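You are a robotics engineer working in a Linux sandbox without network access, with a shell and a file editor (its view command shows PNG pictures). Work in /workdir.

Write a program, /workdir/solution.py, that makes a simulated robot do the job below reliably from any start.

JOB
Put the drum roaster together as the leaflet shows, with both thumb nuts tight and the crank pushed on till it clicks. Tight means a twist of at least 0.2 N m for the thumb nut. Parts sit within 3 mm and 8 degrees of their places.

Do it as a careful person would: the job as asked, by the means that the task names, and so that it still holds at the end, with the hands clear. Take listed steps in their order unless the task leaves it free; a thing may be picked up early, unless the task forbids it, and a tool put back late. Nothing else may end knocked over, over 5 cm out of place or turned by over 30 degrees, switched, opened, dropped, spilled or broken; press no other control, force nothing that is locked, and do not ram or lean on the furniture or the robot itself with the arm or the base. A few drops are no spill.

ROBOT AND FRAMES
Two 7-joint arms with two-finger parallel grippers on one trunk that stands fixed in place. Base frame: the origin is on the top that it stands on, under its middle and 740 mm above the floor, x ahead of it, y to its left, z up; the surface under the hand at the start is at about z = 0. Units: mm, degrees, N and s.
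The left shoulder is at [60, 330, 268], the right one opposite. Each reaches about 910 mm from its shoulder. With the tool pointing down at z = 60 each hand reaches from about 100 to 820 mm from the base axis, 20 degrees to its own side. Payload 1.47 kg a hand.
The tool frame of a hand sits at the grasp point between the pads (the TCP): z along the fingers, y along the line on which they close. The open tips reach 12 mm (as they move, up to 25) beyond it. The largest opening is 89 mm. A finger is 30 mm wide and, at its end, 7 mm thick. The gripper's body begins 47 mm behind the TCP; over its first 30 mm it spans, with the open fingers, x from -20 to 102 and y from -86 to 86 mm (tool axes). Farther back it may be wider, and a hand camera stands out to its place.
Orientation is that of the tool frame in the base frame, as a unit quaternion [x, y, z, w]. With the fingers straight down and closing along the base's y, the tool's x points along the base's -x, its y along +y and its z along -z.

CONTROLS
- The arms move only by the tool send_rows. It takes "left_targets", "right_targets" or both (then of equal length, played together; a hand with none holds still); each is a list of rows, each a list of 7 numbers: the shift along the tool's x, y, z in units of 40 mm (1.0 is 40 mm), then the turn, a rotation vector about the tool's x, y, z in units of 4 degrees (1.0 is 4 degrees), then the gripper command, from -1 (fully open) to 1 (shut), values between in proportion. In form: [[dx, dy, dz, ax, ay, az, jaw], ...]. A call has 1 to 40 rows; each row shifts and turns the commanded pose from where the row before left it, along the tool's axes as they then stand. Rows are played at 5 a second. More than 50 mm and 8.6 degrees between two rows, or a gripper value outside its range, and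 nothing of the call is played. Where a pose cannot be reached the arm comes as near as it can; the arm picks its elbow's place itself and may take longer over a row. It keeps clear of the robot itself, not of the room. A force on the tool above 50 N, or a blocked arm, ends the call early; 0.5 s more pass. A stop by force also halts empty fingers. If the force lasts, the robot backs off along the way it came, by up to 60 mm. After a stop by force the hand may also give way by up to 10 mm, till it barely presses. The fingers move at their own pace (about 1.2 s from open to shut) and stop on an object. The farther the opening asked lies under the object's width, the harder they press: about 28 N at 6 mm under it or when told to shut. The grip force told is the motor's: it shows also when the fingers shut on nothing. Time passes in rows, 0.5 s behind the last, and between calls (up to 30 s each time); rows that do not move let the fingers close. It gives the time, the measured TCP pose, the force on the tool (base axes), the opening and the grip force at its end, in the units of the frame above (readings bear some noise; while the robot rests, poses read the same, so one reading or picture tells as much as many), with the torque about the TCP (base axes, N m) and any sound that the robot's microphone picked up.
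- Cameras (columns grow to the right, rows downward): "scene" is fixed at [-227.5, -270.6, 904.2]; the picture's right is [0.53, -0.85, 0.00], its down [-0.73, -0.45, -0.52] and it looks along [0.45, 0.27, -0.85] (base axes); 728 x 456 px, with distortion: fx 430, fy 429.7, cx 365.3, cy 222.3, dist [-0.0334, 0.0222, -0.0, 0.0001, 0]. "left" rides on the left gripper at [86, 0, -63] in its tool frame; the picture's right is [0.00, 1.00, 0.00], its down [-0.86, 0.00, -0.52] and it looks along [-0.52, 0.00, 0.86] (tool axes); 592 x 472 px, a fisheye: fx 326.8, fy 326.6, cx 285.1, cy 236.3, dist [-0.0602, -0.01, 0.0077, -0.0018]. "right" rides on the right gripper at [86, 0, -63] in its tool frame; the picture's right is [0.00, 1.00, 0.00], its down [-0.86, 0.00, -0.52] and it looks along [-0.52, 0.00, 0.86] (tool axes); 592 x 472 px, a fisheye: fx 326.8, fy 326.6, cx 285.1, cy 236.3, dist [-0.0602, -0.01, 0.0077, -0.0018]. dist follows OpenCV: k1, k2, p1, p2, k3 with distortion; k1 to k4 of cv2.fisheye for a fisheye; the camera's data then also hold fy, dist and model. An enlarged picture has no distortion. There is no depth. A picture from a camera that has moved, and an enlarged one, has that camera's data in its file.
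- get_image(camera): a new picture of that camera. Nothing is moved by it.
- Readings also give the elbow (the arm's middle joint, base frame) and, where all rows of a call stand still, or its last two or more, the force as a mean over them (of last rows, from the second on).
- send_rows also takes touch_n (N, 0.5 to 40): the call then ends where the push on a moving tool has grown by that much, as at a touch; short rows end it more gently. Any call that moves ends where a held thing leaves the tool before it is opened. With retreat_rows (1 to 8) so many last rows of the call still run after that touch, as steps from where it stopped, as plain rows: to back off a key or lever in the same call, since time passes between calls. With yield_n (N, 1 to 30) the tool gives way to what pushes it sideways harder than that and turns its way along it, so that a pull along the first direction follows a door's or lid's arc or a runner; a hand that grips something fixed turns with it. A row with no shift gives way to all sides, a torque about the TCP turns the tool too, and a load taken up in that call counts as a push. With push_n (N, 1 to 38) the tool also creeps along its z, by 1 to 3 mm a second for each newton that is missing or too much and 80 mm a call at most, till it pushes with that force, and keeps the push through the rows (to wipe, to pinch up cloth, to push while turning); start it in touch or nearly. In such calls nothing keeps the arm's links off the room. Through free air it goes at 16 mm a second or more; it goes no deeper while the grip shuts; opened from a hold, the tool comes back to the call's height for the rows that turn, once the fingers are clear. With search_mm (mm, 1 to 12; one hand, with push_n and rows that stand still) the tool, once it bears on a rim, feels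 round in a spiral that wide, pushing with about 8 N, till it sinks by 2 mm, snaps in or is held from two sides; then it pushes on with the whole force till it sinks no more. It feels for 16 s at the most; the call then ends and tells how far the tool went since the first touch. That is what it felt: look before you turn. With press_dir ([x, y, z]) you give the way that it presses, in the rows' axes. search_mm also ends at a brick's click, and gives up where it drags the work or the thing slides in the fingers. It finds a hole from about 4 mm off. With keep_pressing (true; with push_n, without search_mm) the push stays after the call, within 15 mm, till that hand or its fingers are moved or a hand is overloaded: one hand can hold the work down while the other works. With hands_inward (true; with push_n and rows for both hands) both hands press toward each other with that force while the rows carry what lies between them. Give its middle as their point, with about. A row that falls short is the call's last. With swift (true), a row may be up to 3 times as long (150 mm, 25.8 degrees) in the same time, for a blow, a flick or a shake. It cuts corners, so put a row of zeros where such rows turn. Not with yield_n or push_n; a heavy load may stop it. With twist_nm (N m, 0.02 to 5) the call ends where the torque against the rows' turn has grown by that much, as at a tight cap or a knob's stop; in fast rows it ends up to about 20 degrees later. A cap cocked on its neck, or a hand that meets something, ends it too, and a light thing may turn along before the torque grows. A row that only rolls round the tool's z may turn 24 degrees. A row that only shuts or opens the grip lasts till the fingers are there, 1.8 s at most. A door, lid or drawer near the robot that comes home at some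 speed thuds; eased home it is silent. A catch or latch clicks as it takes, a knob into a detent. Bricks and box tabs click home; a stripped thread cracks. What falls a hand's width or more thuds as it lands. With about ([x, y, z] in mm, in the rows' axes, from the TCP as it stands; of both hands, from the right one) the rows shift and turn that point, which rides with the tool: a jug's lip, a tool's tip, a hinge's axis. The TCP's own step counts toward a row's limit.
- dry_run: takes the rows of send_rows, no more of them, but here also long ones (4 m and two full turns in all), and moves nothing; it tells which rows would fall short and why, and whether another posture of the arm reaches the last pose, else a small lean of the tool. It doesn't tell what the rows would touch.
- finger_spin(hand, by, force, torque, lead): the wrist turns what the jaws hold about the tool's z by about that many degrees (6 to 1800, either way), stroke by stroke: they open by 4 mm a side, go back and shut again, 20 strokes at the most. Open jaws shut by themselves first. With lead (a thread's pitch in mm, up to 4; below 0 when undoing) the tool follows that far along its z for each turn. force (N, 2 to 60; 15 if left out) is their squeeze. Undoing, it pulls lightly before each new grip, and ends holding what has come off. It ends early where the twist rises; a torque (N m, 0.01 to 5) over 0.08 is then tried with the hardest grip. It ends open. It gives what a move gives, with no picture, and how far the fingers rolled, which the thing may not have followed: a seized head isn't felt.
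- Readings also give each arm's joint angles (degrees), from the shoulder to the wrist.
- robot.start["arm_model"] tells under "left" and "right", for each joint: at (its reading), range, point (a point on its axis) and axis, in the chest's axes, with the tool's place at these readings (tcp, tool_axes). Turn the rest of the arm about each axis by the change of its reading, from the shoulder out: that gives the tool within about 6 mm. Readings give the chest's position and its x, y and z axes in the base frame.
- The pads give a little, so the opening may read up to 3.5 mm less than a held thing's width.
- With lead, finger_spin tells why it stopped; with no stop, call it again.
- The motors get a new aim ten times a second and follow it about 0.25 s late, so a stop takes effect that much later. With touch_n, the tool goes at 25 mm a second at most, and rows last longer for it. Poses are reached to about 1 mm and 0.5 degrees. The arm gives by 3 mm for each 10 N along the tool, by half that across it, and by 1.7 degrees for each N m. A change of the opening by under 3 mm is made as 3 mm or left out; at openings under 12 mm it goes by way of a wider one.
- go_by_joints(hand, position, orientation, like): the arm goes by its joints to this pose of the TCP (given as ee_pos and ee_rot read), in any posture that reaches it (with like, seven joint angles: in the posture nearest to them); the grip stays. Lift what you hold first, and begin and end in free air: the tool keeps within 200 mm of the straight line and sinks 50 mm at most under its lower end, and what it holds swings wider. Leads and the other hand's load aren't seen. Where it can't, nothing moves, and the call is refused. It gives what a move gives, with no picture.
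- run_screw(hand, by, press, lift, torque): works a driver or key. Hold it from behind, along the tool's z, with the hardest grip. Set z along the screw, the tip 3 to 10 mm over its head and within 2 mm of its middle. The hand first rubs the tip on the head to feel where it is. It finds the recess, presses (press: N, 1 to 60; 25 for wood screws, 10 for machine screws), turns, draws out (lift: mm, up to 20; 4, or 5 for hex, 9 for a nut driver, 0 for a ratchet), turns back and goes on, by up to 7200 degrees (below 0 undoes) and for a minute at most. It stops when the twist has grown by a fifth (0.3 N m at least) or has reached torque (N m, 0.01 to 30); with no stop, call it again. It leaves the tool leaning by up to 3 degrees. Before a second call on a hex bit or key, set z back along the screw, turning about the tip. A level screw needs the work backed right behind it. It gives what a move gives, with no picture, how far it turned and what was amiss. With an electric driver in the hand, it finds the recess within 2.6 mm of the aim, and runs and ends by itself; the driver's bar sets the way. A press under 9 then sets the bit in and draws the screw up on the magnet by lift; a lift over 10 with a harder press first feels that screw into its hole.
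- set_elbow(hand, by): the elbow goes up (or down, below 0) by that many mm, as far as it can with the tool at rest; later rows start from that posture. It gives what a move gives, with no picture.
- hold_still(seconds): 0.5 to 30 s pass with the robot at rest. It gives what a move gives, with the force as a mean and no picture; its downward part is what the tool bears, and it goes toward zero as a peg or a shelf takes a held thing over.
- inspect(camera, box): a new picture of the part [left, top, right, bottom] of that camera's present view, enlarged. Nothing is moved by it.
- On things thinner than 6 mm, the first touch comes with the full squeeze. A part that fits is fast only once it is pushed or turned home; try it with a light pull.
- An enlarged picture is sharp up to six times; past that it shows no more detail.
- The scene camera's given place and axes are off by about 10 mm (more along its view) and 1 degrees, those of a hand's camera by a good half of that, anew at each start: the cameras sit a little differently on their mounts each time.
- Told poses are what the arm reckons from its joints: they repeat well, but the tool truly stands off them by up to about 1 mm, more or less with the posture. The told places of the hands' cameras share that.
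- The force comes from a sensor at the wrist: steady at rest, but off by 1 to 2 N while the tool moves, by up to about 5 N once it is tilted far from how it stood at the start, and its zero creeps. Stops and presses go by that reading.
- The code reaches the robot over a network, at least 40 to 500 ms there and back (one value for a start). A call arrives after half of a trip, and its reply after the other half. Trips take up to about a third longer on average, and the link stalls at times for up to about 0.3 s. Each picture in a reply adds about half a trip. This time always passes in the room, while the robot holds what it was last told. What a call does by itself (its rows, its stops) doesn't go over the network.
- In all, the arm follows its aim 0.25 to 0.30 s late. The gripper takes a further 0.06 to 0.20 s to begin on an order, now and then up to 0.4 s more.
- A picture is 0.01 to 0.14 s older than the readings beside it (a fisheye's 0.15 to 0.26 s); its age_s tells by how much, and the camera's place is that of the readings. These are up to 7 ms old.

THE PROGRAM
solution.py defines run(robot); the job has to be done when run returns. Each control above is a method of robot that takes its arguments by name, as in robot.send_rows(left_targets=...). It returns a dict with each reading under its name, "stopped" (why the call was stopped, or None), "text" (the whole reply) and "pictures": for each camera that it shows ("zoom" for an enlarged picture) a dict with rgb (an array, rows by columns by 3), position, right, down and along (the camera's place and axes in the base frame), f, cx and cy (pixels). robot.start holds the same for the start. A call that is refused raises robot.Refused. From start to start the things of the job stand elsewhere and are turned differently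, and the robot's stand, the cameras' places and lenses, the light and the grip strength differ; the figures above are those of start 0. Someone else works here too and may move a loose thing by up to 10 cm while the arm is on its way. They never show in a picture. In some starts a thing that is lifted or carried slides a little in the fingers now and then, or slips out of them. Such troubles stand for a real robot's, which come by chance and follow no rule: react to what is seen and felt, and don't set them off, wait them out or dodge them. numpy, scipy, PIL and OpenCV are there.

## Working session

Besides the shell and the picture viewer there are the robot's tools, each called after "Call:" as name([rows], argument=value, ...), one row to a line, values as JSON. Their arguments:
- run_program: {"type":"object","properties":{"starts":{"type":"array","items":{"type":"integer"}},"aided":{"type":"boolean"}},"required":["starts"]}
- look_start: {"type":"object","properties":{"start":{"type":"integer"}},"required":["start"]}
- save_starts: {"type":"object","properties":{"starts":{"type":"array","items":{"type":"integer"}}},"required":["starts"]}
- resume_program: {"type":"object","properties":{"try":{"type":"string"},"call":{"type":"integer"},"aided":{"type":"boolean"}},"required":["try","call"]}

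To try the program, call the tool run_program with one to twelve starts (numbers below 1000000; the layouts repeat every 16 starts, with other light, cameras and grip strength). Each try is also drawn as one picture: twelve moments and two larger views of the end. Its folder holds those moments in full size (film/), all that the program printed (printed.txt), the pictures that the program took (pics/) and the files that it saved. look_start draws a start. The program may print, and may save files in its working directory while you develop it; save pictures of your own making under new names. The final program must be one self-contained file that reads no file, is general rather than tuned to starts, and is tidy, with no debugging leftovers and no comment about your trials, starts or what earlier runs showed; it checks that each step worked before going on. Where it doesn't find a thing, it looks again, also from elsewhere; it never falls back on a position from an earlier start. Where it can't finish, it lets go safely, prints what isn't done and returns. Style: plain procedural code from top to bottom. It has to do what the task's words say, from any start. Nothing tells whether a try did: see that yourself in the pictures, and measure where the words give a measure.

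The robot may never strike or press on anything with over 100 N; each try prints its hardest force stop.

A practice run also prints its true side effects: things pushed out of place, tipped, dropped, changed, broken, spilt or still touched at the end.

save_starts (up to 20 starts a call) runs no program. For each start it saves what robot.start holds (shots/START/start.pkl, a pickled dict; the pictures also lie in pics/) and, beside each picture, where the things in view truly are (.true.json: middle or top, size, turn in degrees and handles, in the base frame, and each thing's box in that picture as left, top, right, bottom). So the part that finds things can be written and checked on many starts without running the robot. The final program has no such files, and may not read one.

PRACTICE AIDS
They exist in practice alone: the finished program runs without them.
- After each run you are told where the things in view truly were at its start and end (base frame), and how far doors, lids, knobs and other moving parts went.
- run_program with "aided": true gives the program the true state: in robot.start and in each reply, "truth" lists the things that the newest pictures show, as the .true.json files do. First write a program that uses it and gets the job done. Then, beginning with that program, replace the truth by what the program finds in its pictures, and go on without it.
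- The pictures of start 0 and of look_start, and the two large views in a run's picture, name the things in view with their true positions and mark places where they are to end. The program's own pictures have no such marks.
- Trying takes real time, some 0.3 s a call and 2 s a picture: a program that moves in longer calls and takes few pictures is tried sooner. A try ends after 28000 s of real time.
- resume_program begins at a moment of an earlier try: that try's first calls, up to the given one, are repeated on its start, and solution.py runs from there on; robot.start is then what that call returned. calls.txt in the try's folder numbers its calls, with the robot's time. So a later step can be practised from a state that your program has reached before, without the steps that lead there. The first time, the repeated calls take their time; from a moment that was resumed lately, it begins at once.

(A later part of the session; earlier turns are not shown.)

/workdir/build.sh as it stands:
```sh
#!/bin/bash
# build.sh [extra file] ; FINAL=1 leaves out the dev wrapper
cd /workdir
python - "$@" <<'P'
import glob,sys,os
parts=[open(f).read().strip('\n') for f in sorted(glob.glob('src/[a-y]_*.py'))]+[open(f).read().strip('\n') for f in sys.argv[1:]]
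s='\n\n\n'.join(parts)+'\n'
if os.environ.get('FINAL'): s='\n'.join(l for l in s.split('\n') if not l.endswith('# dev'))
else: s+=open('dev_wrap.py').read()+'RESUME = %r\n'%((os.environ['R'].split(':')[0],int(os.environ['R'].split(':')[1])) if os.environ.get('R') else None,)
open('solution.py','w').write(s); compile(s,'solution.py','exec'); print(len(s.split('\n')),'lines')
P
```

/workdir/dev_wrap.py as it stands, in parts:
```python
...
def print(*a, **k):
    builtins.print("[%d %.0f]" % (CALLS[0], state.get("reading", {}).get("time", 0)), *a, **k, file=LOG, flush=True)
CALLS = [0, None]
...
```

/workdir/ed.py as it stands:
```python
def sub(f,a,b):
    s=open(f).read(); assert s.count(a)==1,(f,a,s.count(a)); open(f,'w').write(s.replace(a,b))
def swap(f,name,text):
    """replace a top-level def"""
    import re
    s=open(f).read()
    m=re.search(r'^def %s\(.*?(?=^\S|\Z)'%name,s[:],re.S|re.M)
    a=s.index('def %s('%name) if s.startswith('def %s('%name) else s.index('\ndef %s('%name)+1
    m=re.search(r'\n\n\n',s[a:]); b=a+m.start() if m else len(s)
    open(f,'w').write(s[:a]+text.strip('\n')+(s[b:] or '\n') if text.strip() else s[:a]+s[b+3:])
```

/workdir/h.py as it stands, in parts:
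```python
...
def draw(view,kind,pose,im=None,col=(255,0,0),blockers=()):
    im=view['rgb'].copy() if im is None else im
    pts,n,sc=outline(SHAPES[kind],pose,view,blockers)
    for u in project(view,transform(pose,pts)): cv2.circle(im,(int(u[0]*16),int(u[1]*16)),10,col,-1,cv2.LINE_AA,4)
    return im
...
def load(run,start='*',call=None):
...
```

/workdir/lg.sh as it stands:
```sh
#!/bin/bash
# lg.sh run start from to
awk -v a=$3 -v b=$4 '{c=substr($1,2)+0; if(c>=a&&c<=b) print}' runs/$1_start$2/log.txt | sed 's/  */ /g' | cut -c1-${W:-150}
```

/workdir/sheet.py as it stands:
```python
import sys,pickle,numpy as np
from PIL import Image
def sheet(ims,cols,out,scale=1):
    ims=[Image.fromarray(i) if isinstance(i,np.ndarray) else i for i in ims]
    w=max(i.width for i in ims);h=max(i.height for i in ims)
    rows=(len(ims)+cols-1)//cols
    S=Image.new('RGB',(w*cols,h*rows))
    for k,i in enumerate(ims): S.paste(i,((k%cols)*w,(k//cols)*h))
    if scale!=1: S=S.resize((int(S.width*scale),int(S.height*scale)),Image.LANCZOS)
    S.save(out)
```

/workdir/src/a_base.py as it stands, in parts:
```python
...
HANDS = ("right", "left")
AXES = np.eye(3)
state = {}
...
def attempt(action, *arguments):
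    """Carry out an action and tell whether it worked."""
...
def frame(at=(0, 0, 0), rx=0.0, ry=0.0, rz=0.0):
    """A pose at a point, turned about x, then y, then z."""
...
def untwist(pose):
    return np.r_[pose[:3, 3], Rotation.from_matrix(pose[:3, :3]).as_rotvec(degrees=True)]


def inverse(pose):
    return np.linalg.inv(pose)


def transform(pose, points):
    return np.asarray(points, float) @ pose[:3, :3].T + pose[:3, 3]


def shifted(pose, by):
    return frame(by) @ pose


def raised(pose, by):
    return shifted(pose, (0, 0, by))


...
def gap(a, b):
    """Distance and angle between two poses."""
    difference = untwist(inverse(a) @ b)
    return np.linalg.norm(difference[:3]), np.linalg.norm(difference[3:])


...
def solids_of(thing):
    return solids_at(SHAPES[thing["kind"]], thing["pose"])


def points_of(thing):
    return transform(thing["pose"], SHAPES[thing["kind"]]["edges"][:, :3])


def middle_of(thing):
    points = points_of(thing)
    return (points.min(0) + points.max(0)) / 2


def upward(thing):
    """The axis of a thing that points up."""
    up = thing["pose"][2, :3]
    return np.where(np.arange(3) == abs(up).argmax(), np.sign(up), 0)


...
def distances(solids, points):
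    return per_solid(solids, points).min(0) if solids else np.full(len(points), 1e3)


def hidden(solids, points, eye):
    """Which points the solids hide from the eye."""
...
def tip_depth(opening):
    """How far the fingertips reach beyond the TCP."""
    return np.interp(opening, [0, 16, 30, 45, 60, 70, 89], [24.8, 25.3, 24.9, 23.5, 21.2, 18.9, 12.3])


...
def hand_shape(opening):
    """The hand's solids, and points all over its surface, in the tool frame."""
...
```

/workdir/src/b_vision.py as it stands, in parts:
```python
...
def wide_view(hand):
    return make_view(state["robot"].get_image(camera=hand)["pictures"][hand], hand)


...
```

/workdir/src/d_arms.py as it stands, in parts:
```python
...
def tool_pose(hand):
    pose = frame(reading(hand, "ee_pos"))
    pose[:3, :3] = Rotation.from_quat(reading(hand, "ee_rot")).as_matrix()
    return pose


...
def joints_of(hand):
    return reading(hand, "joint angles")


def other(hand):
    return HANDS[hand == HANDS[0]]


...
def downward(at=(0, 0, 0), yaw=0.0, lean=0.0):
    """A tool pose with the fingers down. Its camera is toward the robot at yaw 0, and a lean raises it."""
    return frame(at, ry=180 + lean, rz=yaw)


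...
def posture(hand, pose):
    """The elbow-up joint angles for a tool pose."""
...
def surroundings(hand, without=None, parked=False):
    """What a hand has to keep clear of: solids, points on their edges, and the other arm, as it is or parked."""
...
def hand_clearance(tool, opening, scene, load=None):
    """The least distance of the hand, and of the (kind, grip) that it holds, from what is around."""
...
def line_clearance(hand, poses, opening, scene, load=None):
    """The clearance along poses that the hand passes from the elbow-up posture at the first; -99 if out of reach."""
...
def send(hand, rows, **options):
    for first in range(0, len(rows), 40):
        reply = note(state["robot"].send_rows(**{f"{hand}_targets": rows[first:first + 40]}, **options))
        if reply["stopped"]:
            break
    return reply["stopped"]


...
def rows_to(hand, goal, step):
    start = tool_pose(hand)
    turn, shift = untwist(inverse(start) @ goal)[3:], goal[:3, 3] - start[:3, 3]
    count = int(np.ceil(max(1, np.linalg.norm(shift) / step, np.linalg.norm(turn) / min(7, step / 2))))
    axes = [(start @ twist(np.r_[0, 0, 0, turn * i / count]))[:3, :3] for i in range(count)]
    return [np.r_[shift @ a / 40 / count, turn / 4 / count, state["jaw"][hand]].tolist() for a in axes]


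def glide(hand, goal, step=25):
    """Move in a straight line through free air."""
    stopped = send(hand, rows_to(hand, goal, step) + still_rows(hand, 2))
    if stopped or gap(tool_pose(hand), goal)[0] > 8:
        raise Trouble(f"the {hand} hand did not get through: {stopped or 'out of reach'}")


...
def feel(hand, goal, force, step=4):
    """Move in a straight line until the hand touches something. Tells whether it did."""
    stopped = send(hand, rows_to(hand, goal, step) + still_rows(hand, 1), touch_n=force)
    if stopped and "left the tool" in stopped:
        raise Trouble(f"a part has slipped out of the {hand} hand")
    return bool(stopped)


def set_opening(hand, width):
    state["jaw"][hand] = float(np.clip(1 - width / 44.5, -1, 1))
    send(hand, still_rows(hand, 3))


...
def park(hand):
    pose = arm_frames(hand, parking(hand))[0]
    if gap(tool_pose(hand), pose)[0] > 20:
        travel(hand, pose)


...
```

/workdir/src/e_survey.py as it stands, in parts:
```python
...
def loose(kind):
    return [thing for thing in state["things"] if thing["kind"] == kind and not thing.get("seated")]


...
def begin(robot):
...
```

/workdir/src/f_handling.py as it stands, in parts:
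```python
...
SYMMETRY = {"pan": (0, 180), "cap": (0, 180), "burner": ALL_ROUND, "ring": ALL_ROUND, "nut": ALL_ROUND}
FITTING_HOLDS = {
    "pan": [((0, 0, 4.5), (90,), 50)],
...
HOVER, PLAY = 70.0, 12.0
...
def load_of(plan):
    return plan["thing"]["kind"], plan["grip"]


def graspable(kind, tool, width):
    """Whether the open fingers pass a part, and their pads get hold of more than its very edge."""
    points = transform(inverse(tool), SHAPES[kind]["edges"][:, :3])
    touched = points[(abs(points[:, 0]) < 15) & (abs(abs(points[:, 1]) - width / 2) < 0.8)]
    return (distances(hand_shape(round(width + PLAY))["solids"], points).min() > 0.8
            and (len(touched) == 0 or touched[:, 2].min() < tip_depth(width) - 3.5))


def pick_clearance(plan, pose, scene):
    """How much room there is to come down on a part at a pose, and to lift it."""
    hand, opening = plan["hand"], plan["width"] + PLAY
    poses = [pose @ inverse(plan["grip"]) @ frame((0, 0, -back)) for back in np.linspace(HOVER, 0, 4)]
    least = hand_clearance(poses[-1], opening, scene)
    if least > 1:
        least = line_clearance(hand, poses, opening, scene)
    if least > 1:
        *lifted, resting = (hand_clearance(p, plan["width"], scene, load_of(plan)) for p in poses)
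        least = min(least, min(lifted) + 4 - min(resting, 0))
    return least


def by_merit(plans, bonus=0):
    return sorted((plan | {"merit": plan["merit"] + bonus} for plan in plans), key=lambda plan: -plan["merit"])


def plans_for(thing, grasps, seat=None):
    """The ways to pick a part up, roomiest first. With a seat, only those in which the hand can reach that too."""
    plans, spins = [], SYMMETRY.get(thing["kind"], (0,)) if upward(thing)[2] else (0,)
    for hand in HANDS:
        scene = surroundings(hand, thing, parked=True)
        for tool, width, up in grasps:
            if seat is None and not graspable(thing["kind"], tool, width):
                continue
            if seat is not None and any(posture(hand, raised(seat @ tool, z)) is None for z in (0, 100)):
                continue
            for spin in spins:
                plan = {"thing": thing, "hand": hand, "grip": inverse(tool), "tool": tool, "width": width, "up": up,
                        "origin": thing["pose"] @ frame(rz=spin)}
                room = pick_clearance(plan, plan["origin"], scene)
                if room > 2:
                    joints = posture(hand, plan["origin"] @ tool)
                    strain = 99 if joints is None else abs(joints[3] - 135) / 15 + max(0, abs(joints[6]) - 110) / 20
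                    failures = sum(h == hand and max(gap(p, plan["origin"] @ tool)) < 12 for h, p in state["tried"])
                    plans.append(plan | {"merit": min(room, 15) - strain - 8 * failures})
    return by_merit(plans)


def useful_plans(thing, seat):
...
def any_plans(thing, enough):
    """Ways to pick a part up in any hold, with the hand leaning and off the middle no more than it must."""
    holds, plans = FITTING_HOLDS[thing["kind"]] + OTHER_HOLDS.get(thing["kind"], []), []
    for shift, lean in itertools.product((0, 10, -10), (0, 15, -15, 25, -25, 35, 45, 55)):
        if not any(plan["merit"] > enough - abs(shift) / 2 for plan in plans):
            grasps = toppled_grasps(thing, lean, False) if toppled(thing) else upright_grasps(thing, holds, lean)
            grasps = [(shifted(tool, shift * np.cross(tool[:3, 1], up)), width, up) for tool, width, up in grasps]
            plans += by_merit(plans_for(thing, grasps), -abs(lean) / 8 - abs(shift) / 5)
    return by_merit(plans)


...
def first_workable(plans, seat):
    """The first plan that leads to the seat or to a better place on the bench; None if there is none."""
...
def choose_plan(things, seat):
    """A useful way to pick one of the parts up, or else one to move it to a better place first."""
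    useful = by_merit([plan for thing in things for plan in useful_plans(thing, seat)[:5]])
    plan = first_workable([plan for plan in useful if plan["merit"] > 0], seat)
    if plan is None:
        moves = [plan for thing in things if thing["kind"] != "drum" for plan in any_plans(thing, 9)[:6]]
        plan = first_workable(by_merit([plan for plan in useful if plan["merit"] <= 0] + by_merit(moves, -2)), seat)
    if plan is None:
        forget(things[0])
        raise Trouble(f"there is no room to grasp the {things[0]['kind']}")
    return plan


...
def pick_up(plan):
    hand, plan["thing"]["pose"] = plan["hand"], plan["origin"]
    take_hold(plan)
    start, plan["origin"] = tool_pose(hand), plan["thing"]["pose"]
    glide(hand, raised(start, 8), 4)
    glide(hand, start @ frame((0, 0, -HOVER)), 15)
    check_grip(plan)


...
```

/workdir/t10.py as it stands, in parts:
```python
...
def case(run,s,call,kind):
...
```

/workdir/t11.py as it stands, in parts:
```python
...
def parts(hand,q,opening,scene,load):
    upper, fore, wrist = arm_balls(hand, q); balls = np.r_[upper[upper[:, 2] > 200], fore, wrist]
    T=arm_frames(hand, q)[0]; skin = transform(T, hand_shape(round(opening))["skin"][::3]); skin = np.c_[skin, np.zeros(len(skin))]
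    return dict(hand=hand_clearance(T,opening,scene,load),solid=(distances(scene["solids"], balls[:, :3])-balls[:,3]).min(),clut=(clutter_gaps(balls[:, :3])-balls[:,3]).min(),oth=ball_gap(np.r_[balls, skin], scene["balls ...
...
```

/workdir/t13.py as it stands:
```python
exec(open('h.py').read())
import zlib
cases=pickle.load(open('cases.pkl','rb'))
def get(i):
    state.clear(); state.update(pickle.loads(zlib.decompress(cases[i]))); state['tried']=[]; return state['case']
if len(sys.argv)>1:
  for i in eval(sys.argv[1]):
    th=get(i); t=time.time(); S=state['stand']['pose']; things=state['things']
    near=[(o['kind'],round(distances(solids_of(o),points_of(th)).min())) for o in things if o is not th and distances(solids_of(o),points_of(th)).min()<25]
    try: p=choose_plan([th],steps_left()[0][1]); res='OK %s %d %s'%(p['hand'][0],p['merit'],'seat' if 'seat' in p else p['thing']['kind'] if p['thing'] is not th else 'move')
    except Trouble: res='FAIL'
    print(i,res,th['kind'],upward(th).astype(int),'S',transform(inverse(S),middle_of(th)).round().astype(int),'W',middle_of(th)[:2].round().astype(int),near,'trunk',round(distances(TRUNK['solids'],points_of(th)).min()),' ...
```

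```bash
cd /workdir && python - <<'P'
from ed import *
f='src/f_handling.py'
sub(f,'''FITTING_HOLDS = {''','''ROLLS = {"drum": (0, 15, -15, 30, -30), "burner": (0, 15, -15), "ring": (0, 15, -15)}
FITTING_HOLDS = {''')
swap(f,'pick_clearance','''
def way_out(plan, tool, scene):
    """The room for lifting a grasped part, and the sidestep that it needs first where something overhangs it."""
    def room(aside, back):
        return hand_clearance(shifted(tool, aside) @ frame((0, 0, -back)), plan["width"], scene, load_of(plan))

    ways, allowance = [], 4 - min(room((0, 0, 0), 0), 0)
    for length, turn in [(0, 0), *itertools.product((7, 16), range(0, 360, 45))]:
        aside = transform(frame(rz=turn), (length, 0, 0))
        if not length or ways[0][0] < 3 and room(aside + (0, 0, 3), 0) > 0:
            ways.append((min(room(aside, back) for back in (HOVER / 3, HOVER / 1.5, HOVER)) + allowance, aside))
    return max(ways, key=lambda way: min(way[0], 6))


def pick_clearance(plan, pose, scene):
    """How much room there is to come down on a part at a pose, and to lift it."""
    hand, opening = plan["hand"], plan["width"] + PLAY
    poses = [pose @ inverse(plan["grip"]) @ frame((0, 0, -back)) for back in np.linspace(HOVER, 0, 4)]
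    least = hand_clearance(poses[-1], opening, scene)
    if least > 0:
        least = line_clearance(hand, poses, opening, scene)
    if least > 0:
        room, aside = way_out(plan, poses[-1], scene)
        least = min(least, room, 3 if aside.any() else room)
    return least


def alike_poses(thing):
    """The poses in which a part looks the same as it does, each with the angle by which that slants the hand."""
    kind, pose = thing["kind"], thing["pose"]
    if kind != "drum" and upward(thing)[2]:
        return [(pose @ frame(rz=spin), 0) for spin in SYMMETRY.get(kind, (0,))]
    return [(pose @ (frame(rx=roll) if kind == "drum" else frame(rz=roll)), abs(roll)) for roll in ROLLS.get(kind, (0,))]
''')
swap(f,'plans_for','''
def plans_for(thing, grasps, seat=None):
    """The ways to pick a part up, roomiest first. With a seat, only those in which the hand can reach that too."""
    plans = []
    for hand in HANDS:
        scene = surroundings(hand, thing, parked=True)
        for tool, width, up in grasps:
            if seat is None and not graspable(thing["kind"], tool, width):
                continue
            if seat is not None and any(posture(hand, raised(seat @ tool, z)) is None for z in (0, 100)):
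                continue
            for origin, slant in alike_poses(thing):
                plan = {"thing": thing, "hand": hand, "grip": inverse(tool), "tool": tool, "width": width, "up": up,
                        "origin": origin}
                room = pick_clearance(plan, origin, scene)
                if room > 0.4:
                    joints = posture(hand, origin @ tool)
                    strain = 99 if joints is None else abs(joints[3] - 135) / 15 + max(0, abs(joints[6]) - 110) / 20
                    failures = sum(h == hand and max(gap(p, origin @ tool)) < 12 for h, p in state["tried"])
                    plans.append(plan | {"merit": min(room, 15) - 5 * (room < 2) - strain - slant / 3 - 8 * failures})
    return by_merit(plans)
''')
sub(f,'(0, 15, -15, 25, -25, 35, 45, 55)','(0, 15, -15, 25, -25, 35, -35, 45, -45, 55)')
sub(f,'''        moves = [plan for thing in things if thing["kind"] != "drum" for plan in any_plans(thing, 9)[:6]]
        plan = first_workable(by_merit([plan for plan in useful if plan["merit"] <= 0] + by_merit(moves, -2)), seat)
''','''        moves = by_merit([plan for thing in things for plan in any_plans(thing, 9)[:6]],
                         -30 if things[0]["kind"] == "drum" else -2)
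        plan = first_workable(by_merit([plan for plan in useful if plan["merit"] <= 0] + moves), seat)
''')
sub(f,'''    start, plan["origin"] = tool_pose(hand), plan["thing"]["pose"]
    glide(hand, raised(start, 8), 4)
''','''    plan["origin"], aside = plan["thing"]["pose"], way_out(plan, tool_pose(hand), surroundings(hand, plan["thing"]))[1]
    start = shifted(tool_pose(hand), aside)
    glide(hand, raised(start, 3 if aside.any() else 8), 4)
''')
P
export OMP_NUM_THREADS=1; (python t13.py "[34,33,213,78,106,108,140,230,72,102,134,224,73,133,163,82,114]" > /tmp/a.txt 2>&1 &) ; python t13.py "[206,264,266,23,81,231,6,36,38,246,67]" > /tmp/b.txt 2>&1; python - <<'P'
exec(open('t10.py').read().split("if __name__")[0]); case(25,46,125,'pan')
P
cat /tmp/a.txt /tmp/b.txt | sed 's/  */ /g'
```

```text
46 125 pan at [151.  -4.   2.] [325. -17.   8.] up [ 0.  0. -1.] tilt 0 useful [] any [-8, -8] 0 6 s clutter [242.] near [('stand', 4), ('drum', 1), ('drum rest', 3)] wall 325.0
   -> ('right', -8) 0 s
34 OK l -1 move burner [1 0 0] S [-241 -256 15] W [118 264] [] trunk 4 2s
33 FAIL burner [1 0 0] S [-107 -83 15] W [276 113] [('stand', 4), ('screen', 1)] trunk 173 2s
213 FAIL burner [1 0 0] S [-91 -3 22] W [367 42] [('stand', 1), ('pan', 13)] trunk 263 6s
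78 FAIL cap [ 0 0 -1] S [-91 41 7] W [400 -82] [('stand', 0), ('screen', 7), ('pan', 21)] trunk 295 4s
106 FAIL cap [0 0 1] S [-58 -46 7] W [308 -46] [('stand', 0), ('pan', 8), ('burner', 18)] trunk 217 12s
108 FAIL cap [ 0 0 -1] S [ 58 -46 7] W [ 317 -163] [('stand', 0), ('pan', 7), ('burner', 18)] trunk 219 5s
140 FAIL cap [1 0 0] S [105 2 8] W [ 322 -165] [('stand', 0)] trunk 214 12s
230 OK l -17 move cap [0 0 1] S [53 91 1] W [ 461 -103] [('stand', 1), ('screen', 15)] trunk 361 4s
72 OK r -1 seat drum [0 0 1] S [156 54 38] W [ 391 -329] [('stand', 7), ('leaflet', 9), ('drum rest', 12)] trunk 163 2s
102 OK r 1 seat drum [0 0 1] S [150 -79 39] W [ 292 -256] [('stand', 1), ('drum rest', 17), ('crank', 20)] trunk 73 0s
134 OK l -6 seat drum [0 0 1] S [ 20 -222 39] W [105 -63] [] trunk 0 10s
224 OK r 1 seat drum [0 0 1] S [-22 110 39] W [480 -28] [('stand', 2), ('leaflet', 22), ('screen', 2), ('cap', 0)] trunk 349 0s
73 OK r 1 seat drum [0 0 1] S [156 -34 38] W [ 304 -322] [('stand', 6), ('crank', 22)] trunk 75 0s
133 OK r -9 seat drum [0 0 1] S [ 77 -101 39] W [ 221 -129] [('stand', 0), ('pan', 16), ('burner', 5), ('ring', 9)] trunk 86 4s
163 OK r 6 seat drum [0 0 1] S [207 -64 38] W [ 264 -374] [('stand', 25), ('drum rest', 2)] trunk 79 0s
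82 OK r -100 move nut [1 0 0] S [-43 -57 12] W [ 298 -122] [('stand', 0), ('pan', 15), ('burner', 17)] trunk 205 5s
114 FAIL nut [1 0 0] S [-410 -203 6] W [123 292] [] trunk 3 0s
206 OK r -4 move nut [ 0 0 -1] S [103 34 7] W [ 419 -184] [('stand', 0)] trunk 311 11s
264 FAIL nut [ 0 0 -1] S [-37 83 1] W [405 86] [('stand', 0), ('screen', 14)] trunk 313 11s
266 FAIL nut [1 0 0] S [35 82 6] W [411 14] [('stand', 1), ('screen', 13)] trunk 320 2s
23 OK l -2 move nut [0 0 1] S [-47 -48 7] W [319 -26] [('stand', 0), ('pan', 8), ('burner', 18)] trunk 227 15s
81 FAIL nut [1 0 0] S [ 2 -70 6] W [ 281 -165] [('stand', 1), ('burner', 17)] trunk 189 2s
231 FAIL nut [ 0 0 -1] S [-621 125 1] W [502 571] [] trunk 423 1s
6 OK l -11 move ring [1 0 0] S [108 -37 17] W [ 338 -180] [('stand', 0), ('drum', 19)] trunk 232 7s
36 OK r -3 move ring [1 0 0] S [104 -70 11] W [268 -99] [('stand', 0)] trunk 174 5s
38 OK l -3 move ring [1 0 0] S [ 265 -288 11] W [ 35 -236] [] trunk 13 5s
246 OK r -4 move ring [ 0 0 -1] S [180 -64 3] W [ 278 -144] [('drum', 2), ('drum rest', 1)] trunk 181 11s
67 OK r -21 move ring [1 0 0] S [234 -90 11] W [ 241 -395] [('crank', 1)] trunk 108 2s
```

```bash
cd /workdir && R=025_start46:125 ./build.sh
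```

```text
1948 lines
```

Call:
resume_program(try="025_start46", call=125, aided=true)

```text
start 46: the program ran to its end; ended at 1508 s after 434 calls; force stops 0; side effects: none; picture: runs/026_start46/film.png
truly, at the start (base frame, mm): chaff pan middle [124.0, 46.0, 9.0], turned 37.0 degrees; spirit burner middle [426.0, 320.0, 21.0], turned -5.0 degrees; flame ring middle [203.0, -117.0, 9.0], turned 148.0 degrees; wind screen middle [221.0, 432.0, 48.0], turned 86.0 degrees; roasting drum middle [359.0, -75.0, 52.0], turned -77.0 degrees; bearing cap middle [302.0, 420.0, 7.0], turned -34.0 degrees; bearing cap middle [180.0, 222.0, 7.0], turned -114.0 degrees; thumb nut middle [261.0, 263.0, 7.0], turned -132.0 degrees; thumb nut middle [434.0, 185.0, 7.0], turned -15.0 degrees; roaster crank middle [110.0, -146.0, 11.0], turned -45.0 degrees; leaflet middle [590.0, 135.0, 133.0], turned -84.0 degrees; drum rest middle [351.0, -77.0, 6.0], turned -77.0 degrees
truly, at the end (base frame, mm): chaff pan middle [328.0, -16.0, 9.0], turned 15.0 degrees; spirit burner middle [426.0, 320.0, 21.0], turned -5.0 degrees; flame ring middle [203.0, -117.0, 9.0], turned 148.0 degrees; wind screen middle [221.0, 432.0, 48.0], turned 86.0 degrees; roasting drum middle [359.0, -76.0, 52.0], turned -77.0 degrees; bearing cap middle [302.0, 420.0, 7.0], turned -34.0 degrees; bearing cap middle [180.0, 222.0, 7.0], turned -114.0 degrees; thumb nut middle [261.0, 263.0, 7.0], turned -132.0 degrees; thumb nut middle [434.0, 185.0, 7.0], turned -15.0 degrees; roaster crank middle [110.0, -146.0, 11.0], turned -45.0 degrees; burr spindle middle [355.0, 728.0, 67.0], turned -86.0 degrees; mill crank middle [314.0, 620.0, 15.0], turned 4.0 degrees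; wooden crank grip middle [192.0, 612.0, 19.0], turned -86.0 degrees; drilled block middle [355.0, 728.0, 10.0], turned -86.0 degrees; grounds drawer middle [212.0, 709.0, 22.0], turned -86.0 degrees; drum rest middle [351.0, -78.0, 6.0], turned -77.0 degrees
```

```bash
cd /workdir && cat > ev.sh <<'E'
#!/bin/bash
# notable events of a run
for d in runs/$1_start${2:-*}/; do echo "== $d inspected $(grep -c ' inspect ' $d/log.txt)"; grep -E "Trouble|DROP|GIVEUP|refused|Error|examine|on seat|Not done|crack" $d/log.txt | sed -E 's/  +/ /g; s/Trouble: //; s/the (left|right) hand (did not get through|was stopped): stopped.*left the tool.*/SLIP \2/; s/(found no way there).*/\1/' | cut -c1-${W:-110} | head -${N:-30}; done
E
./ev.sh 026
```

```text
== runs/026_start46/ inspected 0
[140 268] examine pan [325. -16. 9.] [ 0. 0. -1.] 0 112
[147 298] the fingers did not get to the pan.
[167 342] examine pan [324. -16. 9.] [ 0. 0. -1.] 0 123
[174 372] the fingers did not get to the pan.
[194 415] examine pan [324. -16. 8.] [ 0. 0. -1.] 0 107
[201 444] the fingers did not get to the pan.
[221 487] examine pan [324. -16. 8.] [ 0. 0. -1.] 0 107
[221 487] there is no room to grasp the pan.
[236 536] examine pan [325. -16. 9.] [ 0. 0. -1.] 0 112
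[236 536] there is no room to grasp the pan.
[251 587] examine pan [324. -16. 9.] [ 0. 0. -1.] 0 119
[258 616] the fingers did not get to the pan.
[278 660] examine pan [325. -16. 9.] [ 0. 0. -1.] 0 119
[278 660] there is no room to grasp the pan.
[293 711] examine pan [325. -16. 8.] [ 0. 0. -1.] 0 121
[300 740] the fingers did not get to the pan.
[320 783] examine pan [326. -16. 9.] [ 0. 0. -1.] 0 113
[327 812] the fingers did not get to the pan.
[347 858] examine pan [326. -16. 9.] [ 0. 0. -1.] 0 113
[354 887] the fingers did not get to the pan.
[374 930] examine pan [327. -16. 8.] [ 0. 0. -1.] 0 113
[381 959] the fingers did not get to the pan.
[401 1002] examine pan [326. -16. 9.] [ 0. 0. -1.] 1 115
[408 1031] the fingers did not get to the pan.
[428 1075] examine pan [327. -16. 8.] [ 0. 0. -1.] 0 113
[435 1104] the fingers did not get to the pan.
[455 1147] examine pan [328. -15. 9.] [ 0. 0. -1.] 0 117
[462 1177] the fingers did not get to the pan.
[482 1220] examine pan [328. -16. 9.] [ 0. 0. -1.] 0 111
[482 1220] there is no room to grasp the pan.
```

```bash
cd /workdir && W=200 ./lg.sh 026 46 140 148 | grep -v "send . 2 "; grep -B1 "did not get to" runs/026_start46/log.txt | grep send | sed 's/  */ /g' | cut -c1-150| head -6; python - <<'P'
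exec(open('h.py').read())
V=load(26,46,147); p=state['plan']; th=p['thing']; T=tool_pose(p['hand']); print(untwist(inverse(th['pose']@p['tool'])@T), untwist(p['tool']),p['width'])
sk=hand_shape(70)['skin']; 
for o in state['things']:
    d=distances(solids_of(o),transform(T,sk))
    if d.min()<10: print(o['kind'],d.min(),sk[d.argmin()],transform(inverse(o['pose'])@T,sk[d.argmin()]))
ims=[draw(v,'pan',th['pose']) for v in V if 132<v['call']<=147]
sheet(ims,2,'v/a.png',1.0)
P
```

```text
[140 268] examine pan [325. -16. 9.] [ 0. 0. -1.] 0 112
[140 268] pan right 2.4 -10 (array([158. , -21.45, 17.6 ]), array([ 0., 0., -1.]))
[141 268] . send r 3 [330.9, -27.6, 156.9] F [-0.3, -0.8, 0.3] T [0.11, -0.05, -0.03] w 14.8 
[142 290] . go_b r 0 [269.9, -17.8, 96.7] F [-0.2, -0.6, 0.5] T [0.12, -0.02, 0.02] w 14.8 [ 47 2 14 137 -13 53 -34] [ 61 2 0 137 -13 53 -35]
[144 293] sight pan [-0.5 -0.14 -0.44 -0.22 0.03 -0. ] 0.93
[145 293] . send r 10 {'touch_n': 6} [272.0, -29.7, 53.1] F [-0.3, -0.7, 0.4] T [0.12, -0.03, 0.01] w 14.8 
[146 296] sight pan [-0.12 -0.12 -0.08 -0.19 0.05 -0.06] 0.92
[147 298] . send r 6 {'touch_n': 6} [273.0, -31.2, 46.4] F [-0.7, -0.7, 2.2] T [0.17, -0.03, 0.03] w 14.8 stopped in row 4 (right hand): touch
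[147 298] Trouble: the fingers did not get to the pan.
[147 298] SNAP
[148 300] . send r 5 [273.1, -31.2, 46.4] F [-0.6, -0.6, 2.1] T [0.16, 0.01, 0.02] w 14.8 
[147 298] . send r 6 {'touch_n': 6} [273.0, -31.2, 46.4] F [-0.7, -0.7, 2.2] T [0.17, -0.03, 0.03] w 14.8 stopped in row 4 (right hand): touch
[174 372] . send r 7 {'touch_n': 6} [273.0, -31.7, 46.4] F [-0.5, -0.7, 1.0] T [0.14, -0.05, 0.03] w 14.8 stopped in row 5 (right hand): touch
[201 444] . send r 6 {'touch_n': 6} [272.9, -30.8, 46.2] F [-0.8, -0.1, 2.3] T [0.08, -0.08, 0.03] w 14.5 stopped in row 4 (right hand): touch
[258 616] . send r 6 {'touch_n': 6} [272.9, -30.6, 46.4] F [-0.8, 0.0, 2.3] T [-0.02, -0.08, 0.02] w 14.5 stopped in row 4 (right hand): touch
[300 740] . send r 6 {'touch_n': 6} [273.8, -30.5, 46.3] F [-0.7, -0.1, 0.9] T [0.04, -0.09, 0.04] w 14.0 stopped in row 4 (right hand): touch
[327 812] . send r 6 {'touch_n': 6} [274.3, -30.7, 46.5] F [-0.5, 0.6, 1.4] T [-0.05, -0.08, 0.02] w 14.0 stopped in row 4 (right hand): touch
[ -0.37   0.28 -17.38  -0.15   0.15   0.1 ] [-53.6    5.63 -11.81 -11.77 -11.77 -89.44] 2.4
stand 2.8007764596892883 [ 38.   52.  -97.5] [ 91.77 -16.97 124.65]
drum 1.8351370777539842 [-15.3  35.   10.5] [-29.87  45.36 -10.22]
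pan 6.599741790304051 [15.3 35.  18.9] [-18.24  -8.42  -6.6 ]
```

View /workdir/v/a.png

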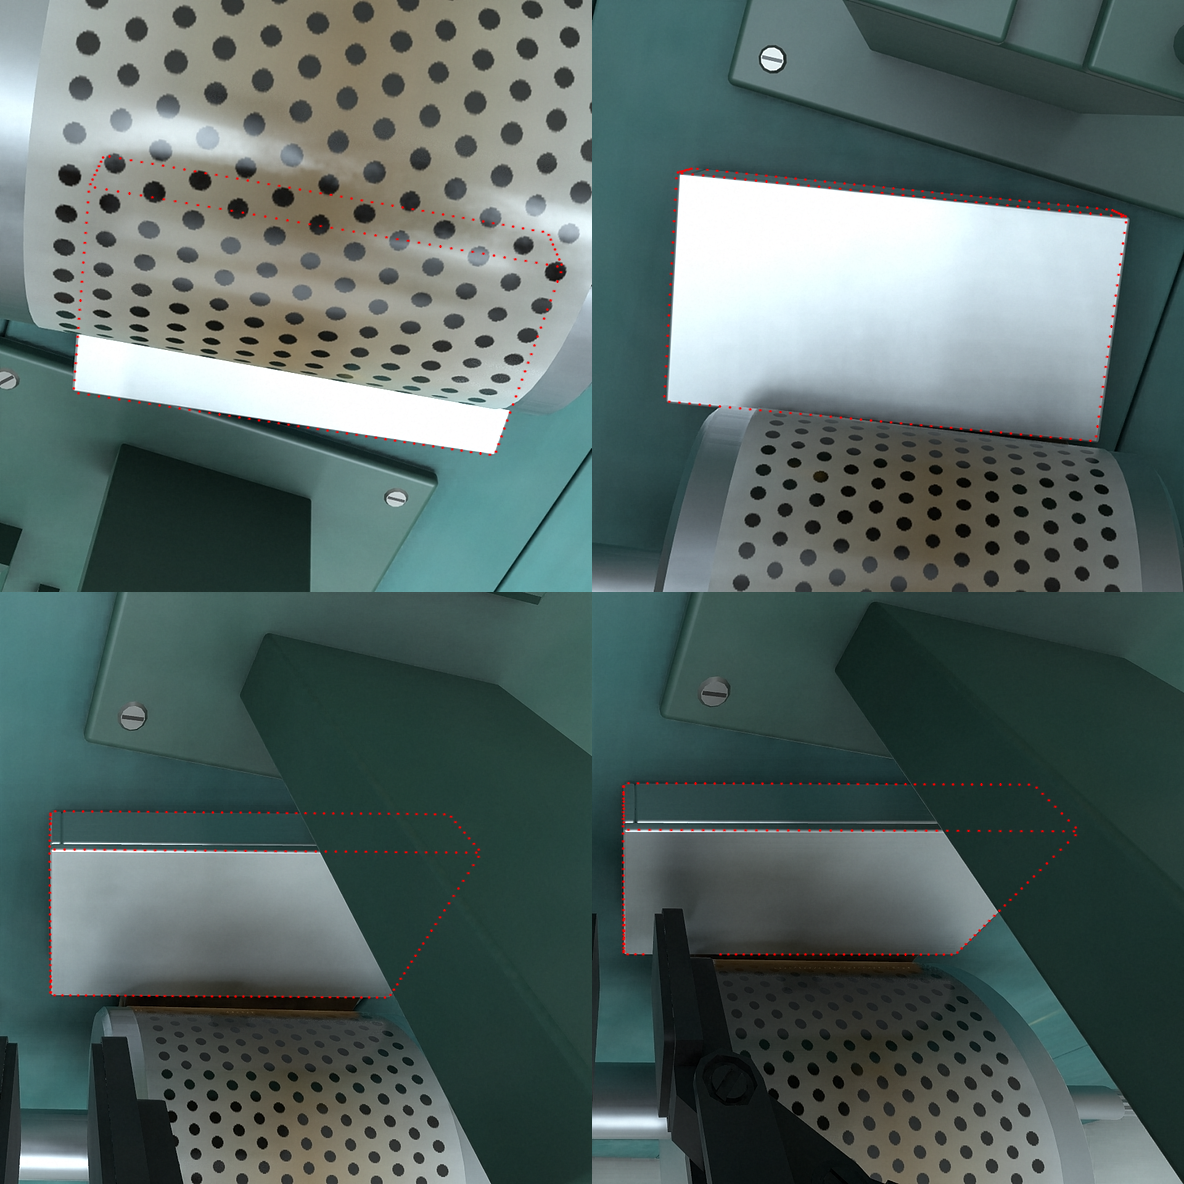

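```bash
cd /workdir && python - <<'P'
from ed import *
swap('src/f_handling.py','graspable','''
def graspable(kind, tool, width):
    """Whether the open fingers pass a part, and their pads get hold of more than its very edge."""
    part, hand = {"kind": kind, "pose": inverse(tool)}, hand_shape(round(width + PLAY))
    points, tips = points_of(part), hand["skin"][hand["skin"][:, 2] > 10]
    touched = points[(abs(points[:, 0]) < 15) & (abs(abs(points[:, 1]) - width / 2) < 0.8)]
    return (distances(hand["solids"], points).min() > 0.8 and not hidden(solids_of(part), tips, -1e5 * AXES[2]).any()
            and (len(touched) == 0 or touched[:, 2].min() < tip_depth(width) - 3.5))
''')
P
cat > x_drag.py <<'P'
def run(robot):
    begin(robot)
    pan = state["last seen"]; state["things"].append(pan)
    def tell(kind):
        wide_view(hand); print("RESULT", [(t["centre"], t["yaw"], t["tilt"]) for t in CALLS[1] if t["name"].endswith(kind)])
    jobs = [("right", pan, transform(pan["pose"], max([(45, 0, 0), (-45, 0, 0)], key=lambda p: -transform(pan["pose"], p)[0])), -76, 15, (-58, -14.5, 0), 4)]
    for kind, hand, lean, way, f in (("ring", "right", 0, (-30, -30, 0), 3), ("nut", "left", 35, (0, 40, 0), 3), ("cap", "left", 50, (0, 40, 0), 3)):
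        th = min(loose(kind), key=lambda t: abs(t["pose"][0, 3] - 280))
        jobs.append((hand, th, np.r_[middle_of(th)[:2], points_of(th)[:, 2].max()], 0 if lean else 180, lean, way, f))
    for hand, th, spot, yaw, lean, way, f in jobs:
        park(other(hand)); set_opening(hand, 0)
        for dy in (0, 30, -30, 60, -60, 90, -90):
            tool = downward(spot, yaw + dy, lean) @ frame((15 * np.sign(lean), 0, -24.8))
            if attempt(travel, hand, tool @ frame((0, 0, -50))): break
        else: continue
        tell(th["kind"])
        feel(hand, raised(tool, 5), 5, 5); feel(hand, raised(tool, -5), 2.5, 1)
        send(hand, rows_to(hand, shifted(tool_pose(hand), way), 3), push_n=f)
        glide(hand, raised(tool_pose(hand), 40), 10)
        tell(th["kind"])
P
R=025_start46:125 ./build.sh x_drag.py
```

```text
1971 lines
```

Call:
resume_program(try="025_start46", call=125, aided=true)

```text
start 46: the program ran to its end; ended at 238 s after 4 calls; force stops 0; side effects: none; picture: runs/027_start46/film.png
truly, at the start (base frame, mm): chaff pan middle [124.0, 46.0, 9.0], turned 37.0 degrees; spirit burner middle [426.0, 320.0, 21.0], turned -5.0 degrees; flame ring middle [203.0, -117.0, 9.0], turned 148.0 degrees; wind screen middle [221.0, 432.0, 48.0], turned 86.0 degrees; roasting drum middle [359.0, -75.0, 52.0], turned -77.0 degrees; bearing cap middle [302.0, 420.0, 7.0], turned -34.0 degrees; bearing cap middle [180.0, 222.0, 7.0], turned -114.0 degrees; thumb nut middle [261.0, 263.0, 7.0], turned -132.0 degrees; thumb nut middle [434.0, 185.0, 7.0], turned -15.0 degrees; roaster crank middle [110.0, -146.0, 11.0], turned -45.0 degrees; leaflet middle [590.0, 135.0, 133.0], turned -84.0 degrees; drum rest middle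 [351.0, -77.0, 6.0], turned -77.0 degrees
truly, at the end (base frame, mm): 
Traceback (most recent call last):
  File "solution.py", line 1882, in run
    tell(th["kind"])
    ~~~~^^^^^^^^^^^^
  File "solution.py", line 1871, in tell
    wide_view(hand); print("RESULT", [(t["centre"], t["yaw"], t["tilt"]) for t in CALLS[1] if t["name"].endswith(kind)])
                                                                                  ~~~~~^^^
TypeError: 'NoneType' object is not iterable
```

```bash
cd /workdir && grep -E "RESULT|push_n|2.5}|Trouble|Error" runs/027_start46/log.txt | sed 's/  */ /g' | cut -c1-250
```

```text
 wide_view(hand); print("RESULT", [(t["centre"], t["yaw"], t["tilt"]) for t in CALLS[1] if t["name"].endswith(kind)])
TypeError: 'NoneType' object is not iterable
```

```bash
cd /workdir && sed -i 's/for t in CALLS\[1\] if/for t in CALLS[1] or [] if/' x_drag.py && R=025_start46:125 ./build.sh x_drag.py; grep -c TRUTH runs/026_start46/log.txt; cut -c1-200 runs/027_start46/log.txt | head -5
```

```text
1971 lines
1
[126 232]    . send r 3  [330.7, -28.0, 156.9] F [-0.2, -1.0, 0.5] T [0.13, -0.04, -0.02] w 0.0  
[127 235]    . go_b r 0  [281.8, -32.7, 92.8] F [-0.6, -0.8, 0.6] T [0.11, -0.08, -0.03] w 0.0 [ 45  -9   5 154  27  28 -77] [ 50  -9   0 155  26  28 -77]
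[128 237]    . send r 2  [282.2, -32.5, 93.3] F [-0.3, -0.9, 0.8] T [0.11, -0.05, -0.02] w 0.0  
[129 238] Traceback (most recent call last):
  File "solution.py", line 1965, in run
```

Call:
resume_program(try="025_start46", call=125, aided=true)

```text
start 46: the program ran to its end; ended at 269 s after 17 calls; force stops 0; side effects: none; picture: runs/028_start46/film.png
truly, at the start (base frame, mm): chaff pan middle [124.0, 46.0, 9.0], turned 37.0 degrees; spirit burner middle [426.0, 320.0, 21.0], turned -5.0 degrees; flame ring middle [203.0, -117.0, 9.0], turned 148.0 degrees; wind screen middle [221.0, 432.0, 48.0], turned 86.0 degrees; roasting drum middle [359.0, -75.0, 52.0], turned -77.0 degrees; bearing cap middle [302.0, 420.0, 7.0], turned -34.0 degrees; bearing cap middle [180.0, 222.0, 7.0], turned -114.0 degrees; thumb nut middle [261.0, 263.0, 7.0], turned -132.0 degrees; thumb nut middle [434.0, 185.0, 7.0], turned -15.0 degrees; roaster crank middle [110.0, -146.0, 11.0], turned -45.0 degrees; leaflet middle [590.0, 135.0, 133.0], turned -84.0 degrees; drum rest middle [351.0, -77.0, 6.0], turned -77.0 degrees
truly, at the end (base frame, mm): chaff pan middle [273.0, -28.0, 9.0], turned 15.0 degrees; spirit burner middle [426.0, 320.0, 21.0], turned -5.0 degrees; flame ring middle [176.0, -144.0, 9.0], turned 148.0 degrees; wind screen middle [221.0, 432.0, 48.0], turned 86.0 degrees; roasting drum middle [359.0, -76.0, 52.0], turned -77.0 degrees; bearing cap middle [302.0, 420.0, 7.0], turned -34.0 degrees; bearing cap middle [180.0, 222.0, 7.0], turned -114.0 degrees; thumb nut middle [261.0, 263.0, 7.0], turned -132.0 degrees; thumb nut middle [434.0, 185.0, 7.0], turned -15.0 degrees; roaster crank middle [110.0, -146.0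, 11.0], turned -45.0 degrees; drum rest middle [351.0, -78.0, 6.0], turned -77.0 degrees; burr spindle middle [355.0, 728.0, 67.0], turned -86.0 degrees; mill crank middle [314.0, 620.0, 15.0], turned 4.0 degrees; wooden crank grip middle [192.0, 612.0, 19.0], turned -86.0 degrees; drilled block middle [355.0, 728.0, 10.0], turned -86.0 degrees; grounds drawer middle [212.0, 709.0, 22.0], turned -86.0 degrees
Traceback (most recent call last):
  File "solution.py", line 1885, in run
    glide(hand, raised(tool_pose(hand), 40), 10)
    ~~~~~^^^^^^^^^^^^^^^^^^^^^^^^^^^^^^^^^^^^^^^
  File "solution.py", line 945, in glide
    raise Trouble(f"the {hand} hand did not get through: {stopped or 'out of reach'}")
<run_path>.Trouble: the right hand did not get through: stopped in row 6 (right hand): the arm was blocked (forearm on something outside); the commanded pose is now the measured one
```

```bash
cd /workdir && grep -E "RESULT|push_n|2.5}|Trouble|Error" runs/028_start46/log.txt | sed 's/  */ /g' | cut -c1-250
```

```text
[129 238] RESULT []
[131 244] . send r 12 {'touch_n': 2.5} [279.5, -20.1, 45.6] F [-0.5, -0.1, 1.3] T [0.02, -0.08, -0.02] w 0.0 stopped in row 8 (right hand): touch
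[132 248] . send r 20 {'push_n': 4} [220.7, -34.3, 45.5] F [0.5, -0.4, 4.7] T [0.04, -0.04, -0.01] w 0.0 
[134 250] RESULT [([273.0, -28.0, 9.0], 15.0, 180)]
[138 257] RESULT [([203.0, -117.0, 9.0], 148.0, 0)]
[140 262] . send r 11 {'touch_n': 2.5} [203.1, -117.0, 42.5] F [0.0, -0.7, 1.1] T [0.12, -0.03, 0.0] w 0.0 stopped in row 7 (right hand): touch
[141 266] . send r 15 {'push_n': 3} [173.9, -147.0, 42.4] F [0.7, -0.2, 4.0] T [0.15, -0.09, -0.01] w 0.0 
 raise Trouble(f"the {hand} hand did not get through: {stopped or 'out of reach'}")
<run_path>.Trouble: the right hand did not get through: stopped in row 6 (right hand): the arm was blocked (forearm on something outside); the commanded pose is now the measured one
```

```bash
cd /workdir && W=200 ./lg.sh 028 46 136 142 | grep -v "send . 2 "; python - <<'P'
exec(open('t11.py').read().split("for r,s,c,hand in")[0])
load(28,46); q=joints_of('right'); print(q,state['reading']['right_elbow'],parts('right',q,0,surroundings('right'),None), posture('right',tool_pose('right'))); print(state['walls'])
P
```

```text
[136 256] . go_b r 0 [203.2, -117.1, 93.0] F [-0.1, -0.4, 0.9] T [0.07, -0.02, 0.0] w 0.0 [ 54 -30 2 169 2 41 55] [ 56 -30 0 169 0 41 56]
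[138 257] RESULT [([203.0, -117.0, 9.0], 148.0, 0)]
[139 260] . send r 11 {'touch_n': 5} [202.9, -117.1, 47.1] F [-0.2, -0.7, 0.3] T [0.11, -0.02, 0.0] w 0.0 
[140 262] . send r 11 {'touch_n': 2.5} [203.1, -117.0, 42.5] F [0.0, -0.7, 1.1] T [0.12, -0.03, 0.0] w 0.0 stopped in row 7 (right hand): touch
[141 266] TRUTH flame ring [177.0, -143.0, 9.0] 148.0 0
[141 266] . send r 15 {'push_n': 3} [173.9, -147.0, 42.4] F [0.7, -0.2, 4.0] T [0.15, -0.09, -0.01] w 0.0 
[142 269] . send r 7 [168.8, -137.7, 69.7] F [-0.2, -0.6, 0.6] T [0.1, -0.04, -0.01] w 0.0 the right forearm leant on something, up to 64 N hardest press of base, trunk or arm so far: 59 N stops so fa
[142 269] Traceback (most recent call last):
[142 269] SNAP
[ 56.7 -34.7   5.8 176.3   4.4  39.4  57.1] [-12.1, -430.9, 539.1] {'hand': np.float64(24.955899686327655), 'solid': np.float64(-17.380629964149307), 'clut': np.float64(83.82775337850822), 'oth': np.float64(285.22857489228477), 'own': np.float64(48.95876763100745)} [ 60.86 -34.38   0.   176.28  -0.81  39.26  60.7 ]
[array([[ -0.07,   1.  ,   0.  , 512.16]]), array([[ -1.  ,  -0.07,   0.  , 706.88]])]
```

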